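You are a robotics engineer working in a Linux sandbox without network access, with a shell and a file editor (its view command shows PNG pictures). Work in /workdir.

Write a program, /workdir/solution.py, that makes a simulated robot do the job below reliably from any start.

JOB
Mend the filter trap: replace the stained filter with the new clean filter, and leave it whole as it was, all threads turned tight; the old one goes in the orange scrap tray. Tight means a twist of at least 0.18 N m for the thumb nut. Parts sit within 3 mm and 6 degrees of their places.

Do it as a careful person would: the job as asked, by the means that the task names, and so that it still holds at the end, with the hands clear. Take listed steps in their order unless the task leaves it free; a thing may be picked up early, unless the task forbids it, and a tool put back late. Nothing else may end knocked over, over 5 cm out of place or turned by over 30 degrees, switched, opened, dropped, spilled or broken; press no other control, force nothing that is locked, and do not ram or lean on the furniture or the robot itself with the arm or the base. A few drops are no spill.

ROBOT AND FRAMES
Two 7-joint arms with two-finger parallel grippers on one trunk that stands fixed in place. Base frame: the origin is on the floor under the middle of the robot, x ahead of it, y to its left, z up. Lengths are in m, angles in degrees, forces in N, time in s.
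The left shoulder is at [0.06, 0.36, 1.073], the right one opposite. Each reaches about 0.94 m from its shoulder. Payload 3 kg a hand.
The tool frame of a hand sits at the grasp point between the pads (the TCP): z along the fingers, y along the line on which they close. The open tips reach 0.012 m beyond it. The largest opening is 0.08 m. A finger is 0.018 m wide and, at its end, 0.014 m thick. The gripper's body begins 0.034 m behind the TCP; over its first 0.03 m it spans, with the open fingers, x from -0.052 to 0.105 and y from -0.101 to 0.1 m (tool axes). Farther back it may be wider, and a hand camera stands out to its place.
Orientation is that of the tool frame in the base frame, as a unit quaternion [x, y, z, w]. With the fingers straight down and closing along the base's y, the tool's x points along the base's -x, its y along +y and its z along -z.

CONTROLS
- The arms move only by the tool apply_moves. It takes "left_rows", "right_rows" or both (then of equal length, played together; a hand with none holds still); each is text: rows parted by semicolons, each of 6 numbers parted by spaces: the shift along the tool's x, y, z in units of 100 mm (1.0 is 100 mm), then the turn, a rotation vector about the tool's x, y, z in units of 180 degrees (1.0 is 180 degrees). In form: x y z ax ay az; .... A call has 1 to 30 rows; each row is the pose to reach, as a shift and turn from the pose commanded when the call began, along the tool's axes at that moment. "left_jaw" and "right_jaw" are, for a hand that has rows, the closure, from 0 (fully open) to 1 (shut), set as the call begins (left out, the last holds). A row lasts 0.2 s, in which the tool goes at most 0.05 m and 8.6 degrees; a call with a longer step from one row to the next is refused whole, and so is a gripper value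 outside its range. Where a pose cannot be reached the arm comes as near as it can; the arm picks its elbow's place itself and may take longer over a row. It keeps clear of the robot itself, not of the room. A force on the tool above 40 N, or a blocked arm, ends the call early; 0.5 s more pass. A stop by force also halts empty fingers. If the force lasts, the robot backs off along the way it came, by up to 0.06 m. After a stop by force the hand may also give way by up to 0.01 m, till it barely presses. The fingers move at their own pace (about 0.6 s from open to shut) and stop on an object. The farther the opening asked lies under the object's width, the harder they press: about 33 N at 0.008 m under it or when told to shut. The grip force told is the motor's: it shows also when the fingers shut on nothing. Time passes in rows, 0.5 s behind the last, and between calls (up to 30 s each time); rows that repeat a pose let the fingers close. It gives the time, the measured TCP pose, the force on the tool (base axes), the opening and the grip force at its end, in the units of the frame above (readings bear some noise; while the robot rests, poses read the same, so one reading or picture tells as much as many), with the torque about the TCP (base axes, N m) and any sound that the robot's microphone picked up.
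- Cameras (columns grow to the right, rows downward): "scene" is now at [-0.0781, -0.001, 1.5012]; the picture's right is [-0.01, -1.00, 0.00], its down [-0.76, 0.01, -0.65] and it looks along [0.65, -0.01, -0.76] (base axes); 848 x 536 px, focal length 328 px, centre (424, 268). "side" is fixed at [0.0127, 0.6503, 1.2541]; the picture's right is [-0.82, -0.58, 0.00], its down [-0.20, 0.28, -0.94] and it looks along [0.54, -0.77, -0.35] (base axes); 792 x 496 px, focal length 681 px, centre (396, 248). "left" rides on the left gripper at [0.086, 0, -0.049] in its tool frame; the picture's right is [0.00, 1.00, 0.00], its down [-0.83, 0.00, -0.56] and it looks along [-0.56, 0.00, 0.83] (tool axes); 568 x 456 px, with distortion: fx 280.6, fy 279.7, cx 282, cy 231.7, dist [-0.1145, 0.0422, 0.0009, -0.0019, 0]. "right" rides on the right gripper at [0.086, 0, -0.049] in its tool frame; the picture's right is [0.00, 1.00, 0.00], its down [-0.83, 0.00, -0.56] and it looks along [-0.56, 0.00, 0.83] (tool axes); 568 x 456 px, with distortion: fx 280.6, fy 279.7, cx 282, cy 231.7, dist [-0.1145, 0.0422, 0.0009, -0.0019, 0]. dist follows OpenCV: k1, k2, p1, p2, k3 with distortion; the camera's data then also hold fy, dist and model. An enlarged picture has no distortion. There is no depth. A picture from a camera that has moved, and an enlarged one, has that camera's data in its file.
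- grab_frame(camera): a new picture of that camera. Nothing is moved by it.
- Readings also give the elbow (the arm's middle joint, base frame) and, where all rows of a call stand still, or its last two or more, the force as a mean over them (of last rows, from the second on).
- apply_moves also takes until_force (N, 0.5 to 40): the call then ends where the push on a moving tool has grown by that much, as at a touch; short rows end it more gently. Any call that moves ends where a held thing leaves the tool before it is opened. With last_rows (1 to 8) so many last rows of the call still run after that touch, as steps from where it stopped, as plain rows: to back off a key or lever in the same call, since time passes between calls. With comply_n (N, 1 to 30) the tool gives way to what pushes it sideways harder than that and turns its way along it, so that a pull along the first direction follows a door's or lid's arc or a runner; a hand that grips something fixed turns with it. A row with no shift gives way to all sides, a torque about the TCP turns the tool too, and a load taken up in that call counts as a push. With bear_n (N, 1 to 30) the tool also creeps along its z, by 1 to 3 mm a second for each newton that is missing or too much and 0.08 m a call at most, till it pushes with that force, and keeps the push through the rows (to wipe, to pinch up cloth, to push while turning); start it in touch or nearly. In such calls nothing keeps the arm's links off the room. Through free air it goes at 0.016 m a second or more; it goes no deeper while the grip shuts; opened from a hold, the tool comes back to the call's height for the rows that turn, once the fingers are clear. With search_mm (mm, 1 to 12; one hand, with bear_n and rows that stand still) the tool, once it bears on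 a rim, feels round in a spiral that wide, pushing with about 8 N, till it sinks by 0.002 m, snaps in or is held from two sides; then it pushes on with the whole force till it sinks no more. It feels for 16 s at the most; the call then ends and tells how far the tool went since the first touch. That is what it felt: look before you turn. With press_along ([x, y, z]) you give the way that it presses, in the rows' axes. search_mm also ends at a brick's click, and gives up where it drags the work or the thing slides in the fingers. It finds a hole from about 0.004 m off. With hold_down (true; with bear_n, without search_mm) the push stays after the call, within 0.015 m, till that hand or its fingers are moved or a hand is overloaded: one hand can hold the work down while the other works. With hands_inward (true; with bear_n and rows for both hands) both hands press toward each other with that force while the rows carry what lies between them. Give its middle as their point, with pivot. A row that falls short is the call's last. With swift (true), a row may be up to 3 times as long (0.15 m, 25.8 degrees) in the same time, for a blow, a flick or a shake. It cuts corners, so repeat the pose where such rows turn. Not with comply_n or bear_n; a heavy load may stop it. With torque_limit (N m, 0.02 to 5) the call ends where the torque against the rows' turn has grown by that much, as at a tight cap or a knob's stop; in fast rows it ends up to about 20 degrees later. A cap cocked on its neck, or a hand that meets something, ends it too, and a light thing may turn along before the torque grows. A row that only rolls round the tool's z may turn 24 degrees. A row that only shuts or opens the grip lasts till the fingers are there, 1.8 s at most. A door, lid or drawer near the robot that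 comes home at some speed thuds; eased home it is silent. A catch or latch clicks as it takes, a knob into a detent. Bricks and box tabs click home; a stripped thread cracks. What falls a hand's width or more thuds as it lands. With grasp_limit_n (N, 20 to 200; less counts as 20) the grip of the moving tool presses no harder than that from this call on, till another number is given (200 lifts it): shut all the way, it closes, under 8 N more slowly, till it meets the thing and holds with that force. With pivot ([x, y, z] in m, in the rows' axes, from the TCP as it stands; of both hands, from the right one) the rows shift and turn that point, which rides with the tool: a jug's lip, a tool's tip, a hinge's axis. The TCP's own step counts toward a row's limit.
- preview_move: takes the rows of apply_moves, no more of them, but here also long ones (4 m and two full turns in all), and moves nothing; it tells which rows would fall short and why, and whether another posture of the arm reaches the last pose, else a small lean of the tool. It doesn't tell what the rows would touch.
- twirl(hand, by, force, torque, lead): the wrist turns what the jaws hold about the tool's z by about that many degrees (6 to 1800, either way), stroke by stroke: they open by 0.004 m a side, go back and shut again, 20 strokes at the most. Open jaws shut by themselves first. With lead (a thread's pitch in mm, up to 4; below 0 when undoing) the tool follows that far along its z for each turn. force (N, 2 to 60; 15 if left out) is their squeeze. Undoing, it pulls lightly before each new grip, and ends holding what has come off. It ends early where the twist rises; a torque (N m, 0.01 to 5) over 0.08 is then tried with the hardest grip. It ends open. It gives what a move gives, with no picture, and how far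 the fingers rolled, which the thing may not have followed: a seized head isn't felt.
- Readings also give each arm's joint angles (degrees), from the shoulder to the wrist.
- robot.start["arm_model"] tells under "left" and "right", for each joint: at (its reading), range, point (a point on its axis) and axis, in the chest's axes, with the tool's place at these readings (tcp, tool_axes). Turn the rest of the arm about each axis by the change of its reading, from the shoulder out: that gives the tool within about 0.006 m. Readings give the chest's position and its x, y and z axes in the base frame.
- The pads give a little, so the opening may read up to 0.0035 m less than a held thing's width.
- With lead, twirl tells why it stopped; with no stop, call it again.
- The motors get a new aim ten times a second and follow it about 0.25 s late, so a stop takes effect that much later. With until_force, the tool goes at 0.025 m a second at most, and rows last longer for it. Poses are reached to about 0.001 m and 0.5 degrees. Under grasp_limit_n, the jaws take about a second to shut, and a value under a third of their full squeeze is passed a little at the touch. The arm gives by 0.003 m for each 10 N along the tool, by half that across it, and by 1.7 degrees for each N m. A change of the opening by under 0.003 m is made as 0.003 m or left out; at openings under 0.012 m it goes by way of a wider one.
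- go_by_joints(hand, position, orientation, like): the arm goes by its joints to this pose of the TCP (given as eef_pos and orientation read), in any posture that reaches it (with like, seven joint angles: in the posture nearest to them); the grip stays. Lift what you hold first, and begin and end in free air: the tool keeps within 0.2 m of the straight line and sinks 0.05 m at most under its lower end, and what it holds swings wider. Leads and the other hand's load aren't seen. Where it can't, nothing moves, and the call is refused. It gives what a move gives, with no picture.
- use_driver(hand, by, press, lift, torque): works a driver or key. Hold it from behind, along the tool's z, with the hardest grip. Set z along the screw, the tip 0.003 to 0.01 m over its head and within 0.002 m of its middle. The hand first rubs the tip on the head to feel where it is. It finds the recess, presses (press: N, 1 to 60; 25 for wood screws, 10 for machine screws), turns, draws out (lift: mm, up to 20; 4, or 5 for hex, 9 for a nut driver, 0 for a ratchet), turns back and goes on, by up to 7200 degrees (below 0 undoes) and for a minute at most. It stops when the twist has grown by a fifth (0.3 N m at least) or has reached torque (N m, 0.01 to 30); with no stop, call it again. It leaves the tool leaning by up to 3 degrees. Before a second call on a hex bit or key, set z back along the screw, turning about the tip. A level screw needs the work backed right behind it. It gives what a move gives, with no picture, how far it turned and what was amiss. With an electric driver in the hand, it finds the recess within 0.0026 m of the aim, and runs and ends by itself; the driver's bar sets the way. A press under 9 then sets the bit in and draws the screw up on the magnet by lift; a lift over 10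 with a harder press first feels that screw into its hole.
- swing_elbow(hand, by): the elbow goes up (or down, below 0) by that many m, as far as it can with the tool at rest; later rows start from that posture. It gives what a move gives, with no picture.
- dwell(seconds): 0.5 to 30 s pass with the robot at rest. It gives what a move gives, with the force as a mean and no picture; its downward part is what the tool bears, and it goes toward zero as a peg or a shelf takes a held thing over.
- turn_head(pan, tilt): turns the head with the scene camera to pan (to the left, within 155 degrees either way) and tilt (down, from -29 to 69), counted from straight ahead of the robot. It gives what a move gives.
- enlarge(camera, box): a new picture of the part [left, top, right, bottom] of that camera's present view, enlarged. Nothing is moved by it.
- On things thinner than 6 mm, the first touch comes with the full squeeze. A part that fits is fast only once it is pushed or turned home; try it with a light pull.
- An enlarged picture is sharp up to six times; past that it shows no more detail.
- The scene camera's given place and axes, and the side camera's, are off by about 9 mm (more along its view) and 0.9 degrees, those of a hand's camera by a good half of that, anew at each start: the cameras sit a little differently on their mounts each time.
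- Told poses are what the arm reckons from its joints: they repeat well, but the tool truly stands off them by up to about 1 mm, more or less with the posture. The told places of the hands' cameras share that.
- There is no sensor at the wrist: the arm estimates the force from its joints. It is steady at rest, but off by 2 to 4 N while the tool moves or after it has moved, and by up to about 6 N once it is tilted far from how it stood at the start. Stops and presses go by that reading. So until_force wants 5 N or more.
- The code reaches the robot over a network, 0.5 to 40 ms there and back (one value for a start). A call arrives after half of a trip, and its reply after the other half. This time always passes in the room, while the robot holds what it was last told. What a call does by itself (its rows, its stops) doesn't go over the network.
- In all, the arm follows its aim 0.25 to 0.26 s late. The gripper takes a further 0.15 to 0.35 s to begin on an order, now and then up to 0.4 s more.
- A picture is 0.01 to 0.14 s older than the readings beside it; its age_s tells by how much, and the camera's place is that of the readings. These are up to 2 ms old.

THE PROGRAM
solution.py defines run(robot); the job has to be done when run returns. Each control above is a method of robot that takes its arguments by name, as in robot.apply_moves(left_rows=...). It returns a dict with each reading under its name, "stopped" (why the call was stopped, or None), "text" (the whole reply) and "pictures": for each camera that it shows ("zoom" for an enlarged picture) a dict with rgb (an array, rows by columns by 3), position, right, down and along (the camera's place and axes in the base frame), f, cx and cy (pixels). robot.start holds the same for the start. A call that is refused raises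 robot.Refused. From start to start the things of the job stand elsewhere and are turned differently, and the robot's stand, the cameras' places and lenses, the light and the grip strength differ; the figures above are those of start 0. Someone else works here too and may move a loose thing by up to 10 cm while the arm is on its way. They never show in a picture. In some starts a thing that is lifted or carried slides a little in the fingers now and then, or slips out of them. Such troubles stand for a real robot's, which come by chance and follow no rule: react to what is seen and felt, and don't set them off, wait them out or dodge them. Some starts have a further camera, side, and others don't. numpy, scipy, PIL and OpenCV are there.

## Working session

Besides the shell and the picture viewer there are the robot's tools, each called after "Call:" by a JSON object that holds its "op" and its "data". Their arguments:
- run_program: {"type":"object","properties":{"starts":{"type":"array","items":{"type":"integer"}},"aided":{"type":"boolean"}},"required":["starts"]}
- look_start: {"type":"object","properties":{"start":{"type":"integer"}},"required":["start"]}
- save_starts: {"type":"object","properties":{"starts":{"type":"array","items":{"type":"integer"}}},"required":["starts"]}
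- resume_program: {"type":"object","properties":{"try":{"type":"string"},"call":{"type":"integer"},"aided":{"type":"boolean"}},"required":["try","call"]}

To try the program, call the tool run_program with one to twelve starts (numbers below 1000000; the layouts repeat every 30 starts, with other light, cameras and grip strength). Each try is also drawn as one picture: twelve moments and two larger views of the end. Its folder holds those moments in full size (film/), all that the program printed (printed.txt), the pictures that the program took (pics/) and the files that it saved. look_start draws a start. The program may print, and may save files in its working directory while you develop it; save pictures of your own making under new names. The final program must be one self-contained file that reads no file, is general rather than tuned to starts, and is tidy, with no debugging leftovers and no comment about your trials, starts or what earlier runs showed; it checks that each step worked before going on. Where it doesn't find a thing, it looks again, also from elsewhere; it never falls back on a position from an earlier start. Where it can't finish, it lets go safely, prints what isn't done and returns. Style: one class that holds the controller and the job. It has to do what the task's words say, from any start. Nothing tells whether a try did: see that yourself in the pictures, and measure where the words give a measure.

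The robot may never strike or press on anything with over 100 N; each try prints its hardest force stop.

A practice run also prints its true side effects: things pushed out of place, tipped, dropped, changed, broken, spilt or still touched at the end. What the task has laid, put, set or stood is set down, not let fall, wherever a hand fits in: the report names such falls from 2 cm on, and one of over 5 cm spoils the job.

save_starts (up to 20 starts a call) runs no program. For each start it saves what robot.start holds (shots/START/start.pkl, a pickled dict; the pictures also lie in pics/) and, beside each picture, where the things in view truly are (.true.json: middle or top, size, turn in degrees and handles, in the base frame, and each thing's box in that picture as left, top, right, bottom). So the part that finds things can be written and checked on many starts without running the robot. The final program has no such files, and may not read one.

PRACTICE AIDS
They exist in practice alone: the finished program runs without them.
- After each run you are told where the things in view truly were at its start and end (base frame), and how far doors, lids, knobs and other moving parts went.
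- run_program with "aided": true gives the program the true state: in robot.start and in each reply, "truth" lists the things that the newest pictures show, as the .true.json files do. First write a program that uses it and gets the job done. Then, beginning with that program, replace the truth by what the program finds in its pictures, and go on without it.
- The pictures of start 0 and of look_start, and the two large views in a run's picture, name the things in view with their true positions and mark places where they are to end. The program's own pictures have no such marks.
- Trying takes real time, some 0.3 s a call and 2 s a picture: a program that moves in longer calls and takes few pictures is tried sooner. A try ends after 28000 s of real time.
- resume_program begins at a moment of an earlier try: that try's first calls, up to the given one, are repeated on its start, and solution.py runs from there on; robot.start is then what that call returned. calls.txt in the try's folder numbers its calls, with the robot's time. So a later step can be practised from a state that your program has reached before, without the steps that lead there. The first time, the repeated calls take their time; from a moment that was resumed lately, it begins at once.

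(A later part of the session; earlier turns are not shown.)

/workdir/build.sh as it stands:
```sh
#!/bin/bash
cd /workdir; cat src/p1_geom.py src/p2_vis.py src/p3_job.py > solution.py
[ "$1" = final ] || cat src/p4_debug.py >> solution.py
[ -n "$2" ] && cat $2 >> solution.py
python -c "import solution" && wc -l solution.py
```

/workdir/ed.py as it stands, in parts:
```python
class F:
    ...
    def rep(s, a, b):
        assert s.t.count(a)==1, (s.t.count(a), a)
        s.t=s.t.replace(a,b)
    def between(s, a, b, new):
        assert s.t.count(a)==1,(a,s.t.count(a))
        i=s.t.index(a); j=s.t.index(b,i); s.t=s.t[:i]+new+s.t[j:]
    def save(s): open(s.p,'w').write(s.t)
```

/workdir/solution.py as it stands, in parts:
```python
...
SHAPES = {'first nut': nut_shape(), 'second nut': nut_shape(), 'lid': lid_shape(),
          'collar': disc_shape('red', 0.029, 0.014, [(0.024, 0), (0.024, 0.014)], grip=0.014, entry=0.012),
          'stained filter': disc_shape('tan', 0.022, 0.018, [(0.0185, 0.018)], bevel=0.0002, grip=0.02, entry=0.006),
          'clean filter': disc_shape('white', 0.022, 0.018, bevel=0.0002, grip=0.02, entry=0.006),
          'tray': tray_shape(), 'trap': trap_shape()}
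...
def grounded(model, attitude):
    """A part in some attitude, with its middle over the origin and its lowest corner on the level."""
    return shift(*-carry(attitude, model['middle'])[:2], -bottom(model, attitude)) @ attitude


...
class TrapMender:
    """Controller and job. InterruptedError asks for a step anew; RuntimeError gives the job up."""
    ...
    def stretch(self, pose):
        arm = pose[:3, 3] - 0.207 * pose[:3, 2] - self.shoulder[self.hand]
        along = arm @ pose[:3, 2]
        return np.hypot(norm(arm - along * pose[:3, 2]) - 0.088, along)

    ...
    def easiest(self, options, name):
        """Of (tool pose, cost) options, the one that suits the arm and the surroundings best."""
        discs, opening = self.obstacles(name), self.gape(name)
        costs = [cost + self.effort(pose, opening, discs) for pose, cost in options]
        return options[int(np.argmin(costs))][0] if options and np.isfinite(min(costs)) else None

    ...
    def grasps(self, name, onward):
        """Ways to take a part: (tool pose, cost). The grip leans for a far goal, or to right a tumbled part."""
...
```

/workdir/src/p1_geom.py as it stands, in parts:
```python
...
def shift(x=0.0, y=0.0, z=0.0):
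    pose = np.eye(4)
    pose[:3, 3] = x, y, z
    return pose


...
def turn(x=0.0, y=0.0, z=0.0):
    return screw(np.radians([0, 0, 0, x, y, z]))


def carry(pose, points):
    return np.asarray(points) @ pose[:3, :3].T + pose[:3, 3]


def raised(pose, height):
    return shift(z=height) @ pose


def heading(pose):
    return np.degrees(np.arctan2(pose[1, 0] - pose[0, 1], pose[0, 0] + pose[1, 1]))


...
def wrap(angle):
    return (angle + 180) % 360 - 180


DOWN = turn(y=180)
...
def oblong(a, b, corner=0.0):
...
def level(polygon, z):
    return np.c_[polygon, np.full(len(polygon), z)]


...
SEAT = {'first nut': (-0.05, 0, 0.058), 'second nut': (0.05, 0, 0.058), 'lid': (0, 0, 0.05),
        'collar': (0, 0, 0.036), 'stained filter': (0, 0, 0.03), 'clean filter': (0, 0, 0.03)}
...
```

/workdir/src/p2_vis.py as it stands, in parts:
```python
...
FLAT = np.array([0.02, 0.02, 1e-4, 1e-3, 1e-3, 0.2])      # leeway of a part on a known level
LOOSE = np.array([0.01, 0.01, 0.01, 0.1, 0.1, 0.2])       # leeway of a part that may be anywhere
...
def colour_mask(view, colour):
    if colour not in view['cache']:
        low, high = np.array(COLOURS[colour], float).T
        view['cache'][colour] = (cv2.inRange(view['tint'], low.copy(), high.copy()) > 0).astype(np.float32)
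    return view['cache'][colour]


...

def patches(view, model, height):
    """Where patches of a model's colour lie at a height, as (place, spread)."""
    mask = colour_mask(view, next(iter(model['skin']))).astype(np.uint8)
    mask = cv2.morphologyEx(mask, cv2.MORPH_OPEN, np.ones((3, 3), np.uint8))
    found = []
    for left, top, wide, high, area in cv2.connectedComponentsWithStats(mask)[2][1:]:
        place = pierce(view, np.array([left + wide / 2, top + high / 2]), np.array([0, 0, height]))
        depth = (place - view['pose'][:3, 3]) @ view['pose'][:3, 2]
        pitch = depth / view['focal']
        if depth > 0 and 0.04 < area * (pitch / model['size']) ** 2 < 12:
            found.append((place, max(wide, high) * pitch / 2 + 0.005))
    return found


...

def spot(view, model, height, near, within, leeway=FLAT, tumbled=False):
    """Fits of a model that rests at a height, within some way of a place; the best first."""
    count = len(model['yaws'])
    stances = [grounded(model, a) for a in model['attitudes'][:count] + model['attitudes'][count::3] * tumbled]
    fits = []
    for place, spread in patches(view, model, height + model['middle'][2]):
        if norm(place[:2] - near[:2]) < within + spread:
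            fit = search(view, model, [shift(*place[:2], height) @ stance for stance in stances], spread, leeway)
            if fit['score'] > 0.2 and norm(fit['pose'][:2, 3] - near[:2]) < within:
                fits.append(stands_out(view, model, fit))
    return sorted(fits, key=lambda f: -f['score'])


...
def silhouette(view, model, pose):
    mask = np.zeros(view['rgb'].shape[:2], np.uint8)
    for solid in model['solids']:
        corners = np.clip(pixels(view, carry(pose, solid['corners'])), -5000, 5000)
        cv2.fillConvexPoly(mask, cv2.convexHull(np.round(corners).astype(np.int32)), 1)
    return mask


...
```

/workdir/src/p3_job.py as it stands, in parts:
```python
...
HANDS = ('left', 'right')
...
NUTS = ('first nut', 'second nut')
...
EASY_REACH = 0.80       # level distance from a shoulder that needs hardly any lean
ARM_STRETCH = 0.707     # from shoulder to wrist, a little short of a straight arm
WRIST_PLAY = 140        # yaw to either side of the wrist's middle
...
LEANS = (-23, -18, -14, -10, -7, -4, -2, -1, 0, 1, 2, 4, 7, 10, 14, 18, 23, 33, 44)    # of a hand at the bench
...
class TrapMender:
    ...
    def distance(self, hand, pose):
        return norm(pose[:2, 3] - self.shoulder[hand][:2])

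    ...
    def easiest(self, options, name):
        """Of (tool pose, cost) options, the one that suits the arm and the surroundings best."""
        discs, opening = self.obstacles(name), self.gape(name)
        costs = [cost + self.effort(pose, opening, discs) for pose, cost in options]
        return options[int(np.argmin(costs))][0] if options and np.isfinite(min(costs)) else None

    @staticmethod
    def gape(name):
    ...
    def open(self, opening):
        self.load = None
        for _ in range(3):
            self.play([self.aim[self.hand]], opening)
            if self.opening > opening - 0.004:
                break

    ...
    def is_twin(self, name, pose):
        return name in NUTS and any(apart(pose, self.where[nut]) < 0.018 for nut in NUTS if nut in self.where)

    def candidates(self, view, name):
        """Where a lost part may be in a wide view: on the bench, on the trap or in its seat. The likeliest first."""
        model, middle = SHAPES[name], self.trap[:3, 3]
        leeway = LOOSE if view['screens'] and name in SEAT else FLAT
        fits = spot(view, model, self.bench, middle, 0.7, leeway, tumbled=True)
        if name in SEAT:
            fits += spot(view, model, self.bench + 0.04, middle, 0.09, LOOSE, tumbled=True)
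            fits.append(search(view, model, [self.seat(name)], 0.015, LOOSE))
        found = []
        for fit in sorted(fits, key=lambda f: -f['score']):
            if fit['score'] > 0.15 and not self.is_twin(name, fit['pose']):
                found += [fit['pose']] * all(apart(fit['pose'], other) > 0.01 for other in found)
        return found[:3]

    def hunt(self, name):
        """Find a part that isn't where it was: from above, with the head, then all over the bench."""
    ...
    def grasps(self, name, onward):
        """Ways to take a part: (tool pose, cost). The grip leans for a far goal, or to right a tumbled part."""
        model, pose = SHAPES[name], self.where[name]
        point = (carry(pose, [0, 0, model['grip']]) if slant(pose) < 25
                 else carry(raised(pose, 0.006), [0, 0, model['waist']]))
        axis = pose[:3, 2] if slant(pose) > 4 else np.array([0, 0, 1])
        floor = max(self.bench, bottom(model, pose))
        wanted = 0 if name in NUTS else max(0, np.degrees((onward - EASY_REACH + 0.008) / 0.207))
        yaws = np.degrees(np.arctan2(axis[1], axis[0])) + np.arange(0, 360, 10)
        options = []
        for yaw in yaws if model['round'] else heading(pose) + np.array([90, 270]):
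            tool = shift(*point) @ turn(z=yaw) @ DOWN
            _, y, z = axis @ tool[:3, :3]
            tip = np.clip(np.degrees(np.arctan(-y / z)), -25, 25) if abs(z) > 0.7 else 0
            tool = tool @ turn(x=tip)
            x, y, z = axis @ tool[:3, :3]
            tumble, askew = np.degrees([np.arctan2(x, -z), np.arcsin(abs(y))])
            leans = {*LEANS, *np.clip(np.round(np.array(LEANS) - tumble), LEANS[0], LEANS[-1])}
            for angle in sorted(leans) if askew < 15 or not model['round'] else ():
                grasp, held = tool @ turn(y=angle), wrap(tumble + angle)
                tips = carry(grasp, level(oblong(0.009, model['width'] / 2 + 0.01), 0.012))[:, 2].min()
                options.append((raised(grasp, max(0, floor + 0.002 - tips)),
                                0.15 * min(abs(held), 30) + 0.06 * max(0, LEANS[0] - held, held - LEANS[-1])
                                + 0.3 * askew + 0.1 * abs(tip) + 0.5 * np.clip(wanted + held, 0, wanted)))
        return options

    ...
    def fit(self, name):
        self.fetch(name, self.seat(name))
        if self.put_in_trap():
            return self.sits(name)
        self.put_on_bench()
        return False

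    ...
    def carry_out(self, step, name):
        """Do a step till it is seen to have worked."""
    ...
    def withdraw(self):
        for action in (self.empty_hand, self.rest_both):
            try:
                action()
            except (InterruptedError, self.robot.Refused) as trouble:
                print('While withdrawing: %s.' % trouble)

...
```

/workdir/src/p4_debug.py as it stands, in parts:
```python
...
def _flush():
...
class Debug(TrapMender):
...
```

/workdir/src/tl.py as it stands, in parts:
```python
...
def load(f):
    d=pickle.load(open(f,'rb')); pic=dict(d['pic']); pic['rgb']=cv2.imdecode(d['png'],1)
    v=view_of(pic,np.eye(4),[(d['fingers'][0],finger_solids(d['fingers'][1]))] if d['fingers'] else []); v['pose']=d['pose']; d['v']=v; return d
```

```bash
cd /workdir && grep -E "TAKE|STOP|stopped" runs/029_start93/log.txt | tail -26 | sed -E 's/ Tz [-0-9.]+//; s/Q \[[^]]*\]//; s/stopped in row.*//' | cut -c1-150; ls runs/029_start93/film; python - <<'E'
import json,glob
t=json.load(open(sorted(glob.glob('shots/3/pics/*scene.true.json')+glob.glob('shots/*/pics/*scene.true.json'))[0]))
t=t if isinstance(t,list) else t.get('things',t)
for x in t: print({k:x[k] for k in x if k!='box'})
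E
```

```text
   #163 t277.2 feel l 3 {'until_force': 6} [589.9 210.  782.3] yaw0 F [1.4, 0.0, 0.3] op 0.0213 35.8  
  TAKE collar yaw -40 lean -0 held 0 effort 0.29
  TAKE collar yaw -36 lean -13 held -7 effort 5.72
   #188 t314.5 feel l 30 {'until_force': 9} [683.5 136.  823. ] yaw-36 F [-0.1, -1.8, 1.8] op 0.07 0.1  
   #189 t315.6 feel l 16 {'until_force': 9} [683.5 135.9 822.8] yaw-36 F [-0.1, -2.1, 1.5] op 0.07 0.1  
  TAKE collar yaw -177 lean 14 held 12 effort 6.44
   #196 t330.3 feel l 30 {'until_force': 9} [681.2 133.9 825.7] yaw-177 F [0.2, -1.1, 1.5] op 0.07 0.8  
   #197 t331.4 feel l 16 {'until_force': 9} [680.9 134.2 825.7] yaw-177 F [-0.4, -1.3, 1.3] op 0.07 0.5  
  TAKE collar yaw -107 lean -20 held -14 effort 9.91
   #206 t350.6 feel l 30 {'until_force': 9} [687.7 134.  792.2] yaw-107 F [0.3, 0.2, 1.1] op 0.07 0.0  
   #207 t351.8 feel l 5 {'until_force': 9} [687.5 134.  792.1] yaw-107 F [-0.6, 1.0, 2.3] op 0.07 0.0  
  TAKE collar yaw -198 lean 18 held 13 effort 7.08
   #214 t365.9 feel l 30 {'until_force': 9} [680.8 135.6 824.7] yaw-198 F [-0.4, -1.6, 1.6] op 0.07 0.0  
   #215 t367.1 feel l 16 {'until_force': 9} [681.2 135.8 824.8] yaw-198 F [-0.1, -2.1, 1.5] op 0.07 0.0  
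  TAKE collar yaw -56 lean -11 held -4 effort 9.75
   #222 t383.5 feel l 30 {'until_force': 9} [686.8 131.6 791.8] yaw-56 F [0.1, -3.1, 1.4] op 0.0697 0.0  
   #223 t384.7 feel l 5 {'until_force': 9} [686.9 131.6 791.4] yaw-56 F [-0.5, -2.2, 2.2] op 0.07 0.1  
  TAKE collar yaw -169 lean 24 held 23 effort 6.85
   #230 t400.8 feel l 30 {'until_force': 9} [677.4 132.2 823.3] yaw-169 F [-1.6, -0.1, 1.5] op 0.07 0.6  
   #231 t401.9 feel l 15 {'until_force': 9} [677.5 132.4 823.2] yaw-169 F [0.1, -0.5, 1.2] op 0.07 0.0  
  TAKE collar yaw -36 lean -13 held -7 effort 5.79
   #238 t416.3 feel l 30 {'until_force': 9} [683.9 136.4 823.1] yaw-36 F [-1.0, 0.4, 0.4] op 0.07 0.1  
   #239 t417.4 feel l 16 {'until_force': 9} [683.8 136.2 822.9] yaw-36 F [-1.5, -0.9, 0.7] op 0.07 0.0  
  TAKE collar yaw -87 lean 4 held 11 effort 10.95
   #247 t430.5 feel l 17 {'until_force': 9} [686.6 130.3 786.8] yaw-86 F [0.2, -2.2, 0.5] op 0.0697 0.0  
   #248 t431.6 feel l 4 {'until_force': 9} [686.9 130.6 787.2] yaw-87 F [-0.3, -2.1, 1.4] op 0.0697 0.0  
00_0s.png
01_18s.png
02_43s.png
03_70s.png
04_97s.png
05_124s.png
06_149s.png
07_187s.png
08_234s.png
09_291s.png
10_366s.png
11_441s.png
{'name': 'clean filter', 'centre': [0.47, 0.057, 0.769], 'size': [0.044, 0.044, 0.018], 'yaw': -167.0, 'tilt': 0, 'foot_top_z': [0.76, 0.778]}
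{'name': 'red collar', 'centre': [0.57, 0.05, 0.803], 'size': [0.058, 0.058, 0.014], 'yaw': -90.0, 'tilt': 0, 'foot_top_z': [0.796, 0.81]}
{'name': 'trap lid', 'centre': [0.57, 0.05, 0.825], 'size': [0.128, 0.058, 0.03], 'yaw': -90.0, 'tilt': 0, 'foot_top_z': [0.81, 0.84]}
{'name': 'thumb nut', 'centre': [0.57, 0.1, 0.826], 'size': [0.026, 0.026, 0.016], 'yaw': -90.0, 'tilt': 0, 'foot_top_z': [0.818, 0.834]}
{'name': 'thumb nut', 'centre': [0.57, 0.0, 0.826], 'size': [0.026, 0.026, 0.016], 'yaw': -90.0, 'tilt': 0, 'foot_top_z': [0.818, 0.834]}
{'name': 'orange scrap tray', 'top': [0.488, -0.13, 0.764], 'size': [0.104, 0.094], 'yaw': 81.0}
{'name': 'bench scale tare button', 'centre': [0.674, 0.265, 0.779], 'handles': [[0.674, 0.265, 0.781]], 'moves': 'slides', 'axis': [0.0, 0.0, -1.0], 'now': -0.0, 'shut_open': [0.0, 0.002]}
{'name': 'bench scale', 'centre': [0.76, 0.32, 0.769], 'size': [0.17, 0.22, 0.018], 'yaw': -90.0, 'tilt': 0, 'foot_top_z': [0.76, 0.778]}
{'name': 'scrap tray', 'centre': [0.488, -0.13, 0.774], 'size': [0.11, 0.1, 0.028], 'yaw': 81.0, 'tilt': 0, 'foot_top_z': [0.76, 0.788]}
{'name': 'cleaning spray trigger', 'centre': [0.99, -0.179, 0.94], 'handles': [[0.993, -0.185, 0.935]], 'moves': 'turns', 'axis': [0.94, 0.34, 0.0], 'pivot': [0.989, -0.175, 0.963], 'now': -0.0, 'shut_open': [0.0, 20.0]}
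{'name': 'batch card', 'centre': [0.71, 0.12, 0.761], 'size': [0.127, 0.076, 0.002], 'yaw': -86.0, 'tilt': 0, 'foot_top_z': [0.759, 0.763]}
{'name': 'sponge', 'centre': [0.83, -0.14, 0.776], 'corners': [[0.879, -0.118, 0.777], [0.791, -0.103, 0.763], [0.781, -0.162, 0.777], [0.869, -0.177, 0.789]], 'top_z': 0.792}
{'name': 'vaporiser core', 'centre': [0.708, 0.513, 0.772], 'size': [0.032, 0.018, 0.081], 'yaw': -86.0, 'tilt': 86, 'foot_top_z': [0.76, 0.784]}
```

```bash
cd /workdir && cat x_res.py ed.py; ls runs/029_start208/state* runs/029_start95/state*; sed -n 138,146p runs/029_start208/calls.txt | cut -c1-150; sed -n 198,207p runs/029_start95/calls.txt | cut -c1-150; sed -n 152,160p runs/029_start208/log.txt | cut -c1-120;  sed -n 234,241p runs/029_start95/log.txt | cut -c1-120
```

```text
def run(robot):
    me = Debug.__new__(Debug); me.__dict__.update(pickle.load(open(sorted(__import__('glob').glob('/workdir/runs/021_start126/state*.pkl'))[0], 'rb')))
    me.robot = robot; me.reading = robot.start
    for h in HANDS:
        if h not in robot.start['pictures']: robot.start['pictures'][h] = robot.grab_frame(camera=h)['pictures'][h]
    me.aim = {h: me.tool(h) for h in HANDS}; me.ncall = 0
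    me.hand = 'left'; me.resting = dict(left=False, right=True); me.where['first nut'] = me.tool()
    me.hunt('first nut'); Debug.survey = lambda s: None
    me.mend(); _flush()
class F:
    def __init__(s, p): s.p=p; s.t=open(p).read()
    def rep(s, a, b):
        assert s.t.count(a)==1, (s.t.count(a), a)
        s.t=s.t.replace(a,b)
    def between(s, a, b, new):
        assert s.t.count(a)==1,(a,s.t.count(a))
        i=s.t.index(a); j=s.t.index(b,i); s.t=s.t[:i]+new+s.t[j:]
    def save(s): open(s.p,'w').write(s.t)
runs/029_start208/state0039.pkl
runs/029_start208/state0093.pkl
runs/029_start95/state0039.pkl
runs/029_start95/state0094.pkl
runs/029_start95/state0149.pkl
runs/029_start95/state0167.pkl
runs/029_start95/state0186.pkl
138 246.7 s apply_moves
139 248.2 s apply_moves
140 249.1 s apply_moves
141 250.4 s apply_moves
142 251.6 s apply_moves
143 252.7 s apply_moves
144 254.6 s apply_moves
145 254.7 s enlarge
146 255.4 s enlarge
198 339.2 s apply_moves
199 340.7 s apply_moves
200 344.0 s apply_moves
201 345.4 s apply_moves
202 346.7 s apply_moves
203 347.8 s apply_moves
204 349.0 s apply_moves
205 349.0 s enlarge
206 349.8 s enlarge
207 353.0 s enlarge
RECOVER second nut call 139
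   #140 t249.1 shut l 1 {'grasp_limit_n': 200, 'left_jaw': 1.0} [720.2  99.9 841.9] yaw20 F [-0.2, 0.2, -0.2] Tz -0.11 o
   #141 t250.4 shut l 4 {} [720.3  99.9 841.9] yaw20 F [-0.1, 0.2, -0.2] Tz -0.08 op 0.0 29.1 Q [51, 52, -38, 86, 36, 55
   #142 t251.6 open l 1 {'left_jaw': 0.54} [720.2  99.9 841.9] yaw20 F [-0.2, 0.3, -0.2] Tz -0.09 op 0.0371 0.1 Q [51, 5
   #143 t252.7 glide l 3 {} [720.5 100.1 879. ] yaw20 F [-1.1, -0.9, -0.9] Tz -0.13 op 0.0371 0.0 Q [52, 49, -39, 86, 34
HUNT second nut
   #144 t254.6 glide l 7 {'left_jaw': 0.0} [693.4 110.3 929. ] yaw-22 F [-1.1, 0.5, -0.3] Tz -0.08 op 0.0796 0.1 Q [51, 
  look 25 hunt 
  CANDIDATES second nut ['at [1015.5  118.8  773.2] slant 155.3 yaw 176.9 ERR [338.5  88.8   1.2] tilt 90 yaw -117.0', '
RECOVER stained filter call 199
   #200 t344.0 shut r 1 {'grasp_limit_n': 20, 'right_jaw': 1.0} [739.  -52.  847.1] yaw35 F [0.4, -2.0, -1.4] Tz 0.03 op
   #201 t345.4 shut r 4 {} [739.  -52.  847.1] yaw35 F [0.5, -2.0, -1.4] Tz 0.04 op 0.0 15.9 Q [12, 53, 17, 74, -16, 57,
   #202 t346.7 open r 1 {'right_jaw': 0.3} [739.  -52.  847.1] yaw35 F [0.4, -1.9, -1.3] Tz 0.04 op 0.0554 0.0 Q [12, 53
   #203 t347.8 glide r 3 {} [738.9 -51.6 879.9] yaw35 F [-1.0, -0.8, -1.2] Tz 0.09 op 0.0554 0.1 Q [12, 50, 18, 74, -16,
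HUNT stained filter
   #204 t349.0 glide r 3 {'right_jaw': 0.0} [711.9 -64.6 930.4] yaw24 F [0.2, -2.4, -3.4] Tz 0.05 op 0.0796 0.0 Q [11, 3
  look 40 hunt 
```

```bash
cd /workdir && cp -r src src_bak3 && python - <<'E'
from ed import F
f=F('src/p2_vis.py')
f.rep('''def patches(view, model, height):
    """Where patches of a model's colour lie at a height, as (place, spread)."""
    mask = colour_mask(view, next(iter(model['skin']))).astype(np.uint8)
''','''def patches(view, model, height, known):
    """Where patches of a model's colour lie at a height, as (place, spread). Known things are left out."""
    mask = colour_mask(view, next(iter(model['skin']))).astype(np.uint8)
    for other, pose in known:
        mask[cv2.dilate(silhouette(view, other, pose), np.ones((5, 5), np.uint8)) > 0] = 0
''')
f.rep("def spot(view, model, height, near, within, leeway=FLAT, tumbled=False):","def spot(view, model, height, near, within, leeway=FLAT, tumbled=False, known=()):")
f.rep("patches(view, model, height + model['middle'][2]):","patches(view, model, height + model['middle'][2], known):")
f.save()
f=F('src/p3_job.py')
f.rep('''        fits = spot(view, model, self.bench, middle, 0.7, leeway, tumbled=True)
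        if name in SEAT:
            fits += spot(view, model, self.bench + 0.04, middle, 0.09, LOOSE, tumbled=True)
''','''        twins = [(model, self.where[nut]) for nut in NUTS if name in NUTS and nut in self.where]
        fits = spot(view, model, self.bench, middle, 0.7, leeway, tumbled=True, known=twins)
        if name in SEAT:
            fits += spot(view, model, self.bench + 0.04, middle, 0.09, LOOSE, tumbled=True, known=twins)
''')
f.rep('''            if fit['score'] > 0.15 and not self.is_twin(name, fit['pose']):
''','''            near = min(self.distance(hand, fit['pose']) for hand in HANDS) < FULL_REACH
            if near and fit['score'] > 0.15 and not self.is_twin(name, fit['pose']):
''')
f.rep('''ARM_STRETCH =''','''FULL_REACH = 0.94       # the same with the most lean
ARM_STRETCH =''')
f.between('''        for yaw in yaws if model['round'] else heading(pose) + np.array([90, 270]):''','''        return options

    def pick''','''        for yaw in yaws if model['round'] else heading(pose) + np.array([90, 270]):
            upright = shift(*point) @ turn(z=yaw) @ DOWN
            _, y, z = axis @ upright[:3, :3]
            for tip in [np.clip(np.degrees(np.arctan(-y / z)), -25, 25)] if abs(z) > 0.7 else (0, -15, 15, -30, 30):
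                tool = upright @ turn(x=tip)
                x, y, z = axis @ tool[:3, :3]
                tumble, askew = np.degrees([np.arctan2(x, -z), np.arcsin(abs(y))])
                leans = {*LEANS, *np.clip(np.round(np.array(LEANS) - tumble), LEANS[0], LEANS[-1])}
                for angle in sorted(leans) if askew < 15 or not model['round'] else ():
                    grasp, held = tool @ turn(y=angle), wrap(tumble + angle)
                    tips = carry(grasp, level(oblong(0.009, model['width'] / 2 + 0.01), 0.012))[:, 2].min()
                    options.append((raised(grasp, max(0, floor + 0.002 - tips)),
                                    0.15 * min(abs(held), 30) + 0.06 * max(0, LEANS[0] - held, held - LEANS[-1])
                                    + 0.3 * askew + 0.1 * abs(tip) + 0.5 * np.clip(wanted + held, 0, wanted)))
''')
f.save()
E
cat > x_res.py <<'E'

def run(robot):
    import glob
    opening = robot.start['left_opening']
    key = '029_start208' if robot.start['t'] < 300 else '029_start95'
    me = Debug.__new__(Debug); me.__dict__.update(pickle.load(open(sorted(glob.glob('/workdir/runs/%s/state*.pkl' % key))[-1], 'rb')))
    me.robot = robot; me.reading = robot.start
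    for h in HANDS:
        if h not in robot.start['pictures']: robot.start['pictures'][h] = robot.grab_frame(camera=h)['pictures'][h]
    me.aim = {h: me.tool(h) for h in HANDS}; me.ncall = 0
    name = 'second nut' if '208' in key else 'stained filter'
    me.hand = 'left' if '208' in key else 'right'; me.resting = {h: h != me.hand for h in HANDS}; me.where[name] = me.tool()
    me.hunt(name)
    try:
        me.carry_out(me.set_aside if '208' in key else me.scrap, name)
    except Exception: traceback.print_exc(file=sys.stdout)
    me.withdraw(); _flush()
E
./build.sh dev x_res.py
```

```text
1608 solution.py
```

Call:
{"op": "resume_program", "data": {"try": "029_start208", "call": 143, "aided": true}}

```text
start 208: the program ran to its end; ended at 319 s after 40 calls; force stops 0; side effects: none; picture: runs/030_start208/film.png
truly, at the start (base frame, m): clean filter middle [0.677, -0.075, 0.769], turned 137.0 degrees; red collar middle [0.77, 0.05, 0.803], turned -90.0 degrees; trap lid middle [0.77, 0.05, 0.825], turned -90.0 degrees; thumb nut middle [0.77, 0.1, 0.826], turned -90.0 degrees; thumb nut middle [0.77, 0.0, 0.826], turned -90.0 degrees; orange scrap tray top [0.848, -0.135, 0.764], turned 45.0 degrees; scrap tray middle [0.848, -0.135, 0.774], turned 45.0 degrees; bench scale tare button middle [0.874, 0.265, 0.779], slid to -0.0 (shut 0.0, open 0.002)
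truly, at the end (base frame, m): clean filter middle [0.677, -0.075, 0.769], turned 137.0 degrees; red collar middle [0.77, 0.05, 0.803], turned -90.0 degrees; trap lid middle [0.77, 0.05, 0.825], turned -90.0 degrees; thumb nut middle [0.633, 0.272, 0.768], turned -166.0 degrees; thumb nut middle [0.659, 0.002, 0.768], turned 87.0 degrees; orange scrap tray top [0.848, -0.135, 0.764], turned 45.0 degrees
truly, parts that move: bench scale tare button slides from 0 (shut) to 2 (open) mm: -0 at the start, -0 to -0 on the way, -0 at the end
```

Call:
{"op": "resume_program", "data": {"try": "029_start95", "call": 203, "aided": true}}

```text
start 95: the program ran to its end; ended at 367 s after 13 calls; force stops 0; side effects: none; picture: runs/031_start95/film.png
truly, at the start (base frame, m): clean filter middle [0.603, 0.073, 0.769], turned 12.0 degrees; red collar middle [0.72, 0.05, 0.803], turned -90.0 degrees; trap lid middle [0.72, 0.05, 0.825], turned -90.0 degrees; thumb nut middle [0.72, 0.1, 0.826], turned -90.0 degrees; thumb nut middle [0.72, 0.0, 0.826], turned -90.0 degrees; orange scrap tray top [0.757, -0.138, 0.764], turned 138.0 degrees; bench scale tare button middle [0.824, 0.265, 0.779], slid to -0.0 (shut 0.0, open 0.002); scrap tray middle [0.757, -0.138, 0.774], turned 138.0 degrees; batch card middle [0.86, 0.12, 0.761], turned -86.0 degrees; bench scale middle [0.91, 0.32, 0.769], turned -90.0 degrees; rubber stamp middle [0.98, 0.12, 0.799], turned -90.0 degrees
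truly, at the end (base frame, m): clean filter middle [0.603, 0.073, 0.769], turned 12.0 degrees; red collar middle [0.61, 0.351, 0.767], turned -60.0 degrees; trap lid middle [0.63, -0.09, 0.775], turned -150.0 degrees; thumb nut middle [0.59, 0.161, 0.768], turned 172.0 degrees; thumb nut middle [0.621, -0.021, 0.768], turned 97.0 degrees; stained filter middle [0.88, -0.01, 0.782], turned 4.0 degrees; orange scrap tray top [0.757, -0.138, 0.764], turned 138.0 degrees
truly, parts that move: bench scale tare button slides from 0 (shut) to 2 (open) mm: -0 at the start, -0 to -0 on the way, -0 at the end; cleaning spray trigger turns from 0 (shut) to 20 (open) degrees: -0 at the start, -0 to -0 on the way, -0 at the end
Traceback (most recent call last):
  File "solution.py", line 1606, in run
    me.carry_out(me.set_aside if '208' in key else me.scrap, name)
    ~~~~~~~~~~~~^^^^^^^^^^^^^^^^^^^^^^^^^^^^^^^^^^^^^^^^^^^^^^^^^^
  File "solution.py", line 1581, in carry_out
    super().carry_out(step, name)
    ~~~~~~~~~~~~~~~~~^^^^^^^^^^^^
  File "solution.py", line 1450, in carry_out
    if step(name):
       ~~~~^^^^^^
  File "solution.py", line 1401, in scrap
    self.fetch(name, self.where['tray'])
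    ~~~~~~~~~~^^^^^^^^^^^^^^^^^^^^^^^^^^
  File "solution.py", line 1393, in fetch
    self.pick(name, goal)
    ~~~~~~~~~^^^^^^^^^^^^
  File "solution.py", line 1093, in pick
    grasp = choose()
  File "solution.py", line 1085, in choose
    raise RuntimeError('the %s is out of reach' % name)
RuntimeError: the stained filter is out of reach
```

```bash
cd /workdir && grep -E "SEE|CAND" runs/031_start95/log.txt | cut -c1-170; python - <<'E'
import pickle,glob,numpy as np
import solution as S
from solution import *
me=TrapMender.__new__(TrapMender); me.__dict__.update(pickle.load(open('runs/029_start95/state0186.pkl','rb')))
v=pickle.load(open(sorted(glob.glob('runs/031_start95/view*.pkl'))[-1],'rb'))
M=SHAPES['stained filter']
for yawax in (0,20,45,70,90,110,135):
  pose=shift(0.88,-0.01,0.76)@grounded(M,turn(z=yawax)@turn(y=90))
  me.where['stained filter']=pose
  for h in HANDS:
    me.hand=h
    o=me.grasps('stained filter',0)
    st=[me.stretch(p) for p,c in o]
    print(yawax,h,len(o),'%.3f'%min(st), me.easiest(o,'stained filter') is not None)
E
```

```text
  CANDIDATES stained filter ['at [881.2  -7.8 781. ] slant 106.7 yaw -71.1 ERR [ 1.2  2.2 -1. ] tilt 91 yaw 4.0', 'at [ 769.  -138.8  785.7] slant 136.5 yaw -7.8 ERR [-11
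  SEE hunt stained filter at [875.8  -9.2 785.5] slant 105.5 yaw -72.2 ERR [-4.2  0.8  3.5] tilt 91 yaw 4.0 score 0.53 3.6s
  SEE hunt stained filter at [ 768.8 -138.9  786.3] slant 135.7 yaw -10.7 ERR [-111.2 -128.9    4.3] tilt 91 yaw 4.0 score 0.06 3.8s
  CANDIDATES stained filter ['at [880.  -14.7 783.9] slant 141.4 yaw 11.0 ERR [ 0.  -4.7  1.9] tilt 91 yaw 4.0'] 0.5s
  SEE hunt stained filter at [879.6 -10.3 783.3] slant 90.4 yaw -131.3 ERR [-0.4 -0.3  1.3] tilt 91 yaw 4.0 score 0.66 3.4s
0 left 570 0.718 False
0 right 570 0.710 False
20 left 570 0.718 False
20 right 570 0.710 False
45 left 570 0.724 False
45 right 570 0.710 False
70 left 570 0.732 False
70 right 570 0.710 False
90 left 570 0.722 False
90 right 570 0.715 False
110 left 570 0.718 False
110 right 570 0.724 False
135 left 570 0.718 False
135 right 570 0.715 False
```

```bash
cd /workdir && sed -i 's/^FULL_REACH = 0.94 /FULL_REACH = 0.92 /' src/p3_job.py && ./build.sh final && awk 'length>120' solution.py; grep -nE "open\(['\"]|pickle|truth|import " solution.py; cp solution.py final_v2.py
```

```text
1493 solution.py
6:import cv2
7:import numpy as np
8:from numpy.linalg import inv, norm
9:from scipy.optimize import least_squares
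10:from scipy.spatial.transform import Rotation
```

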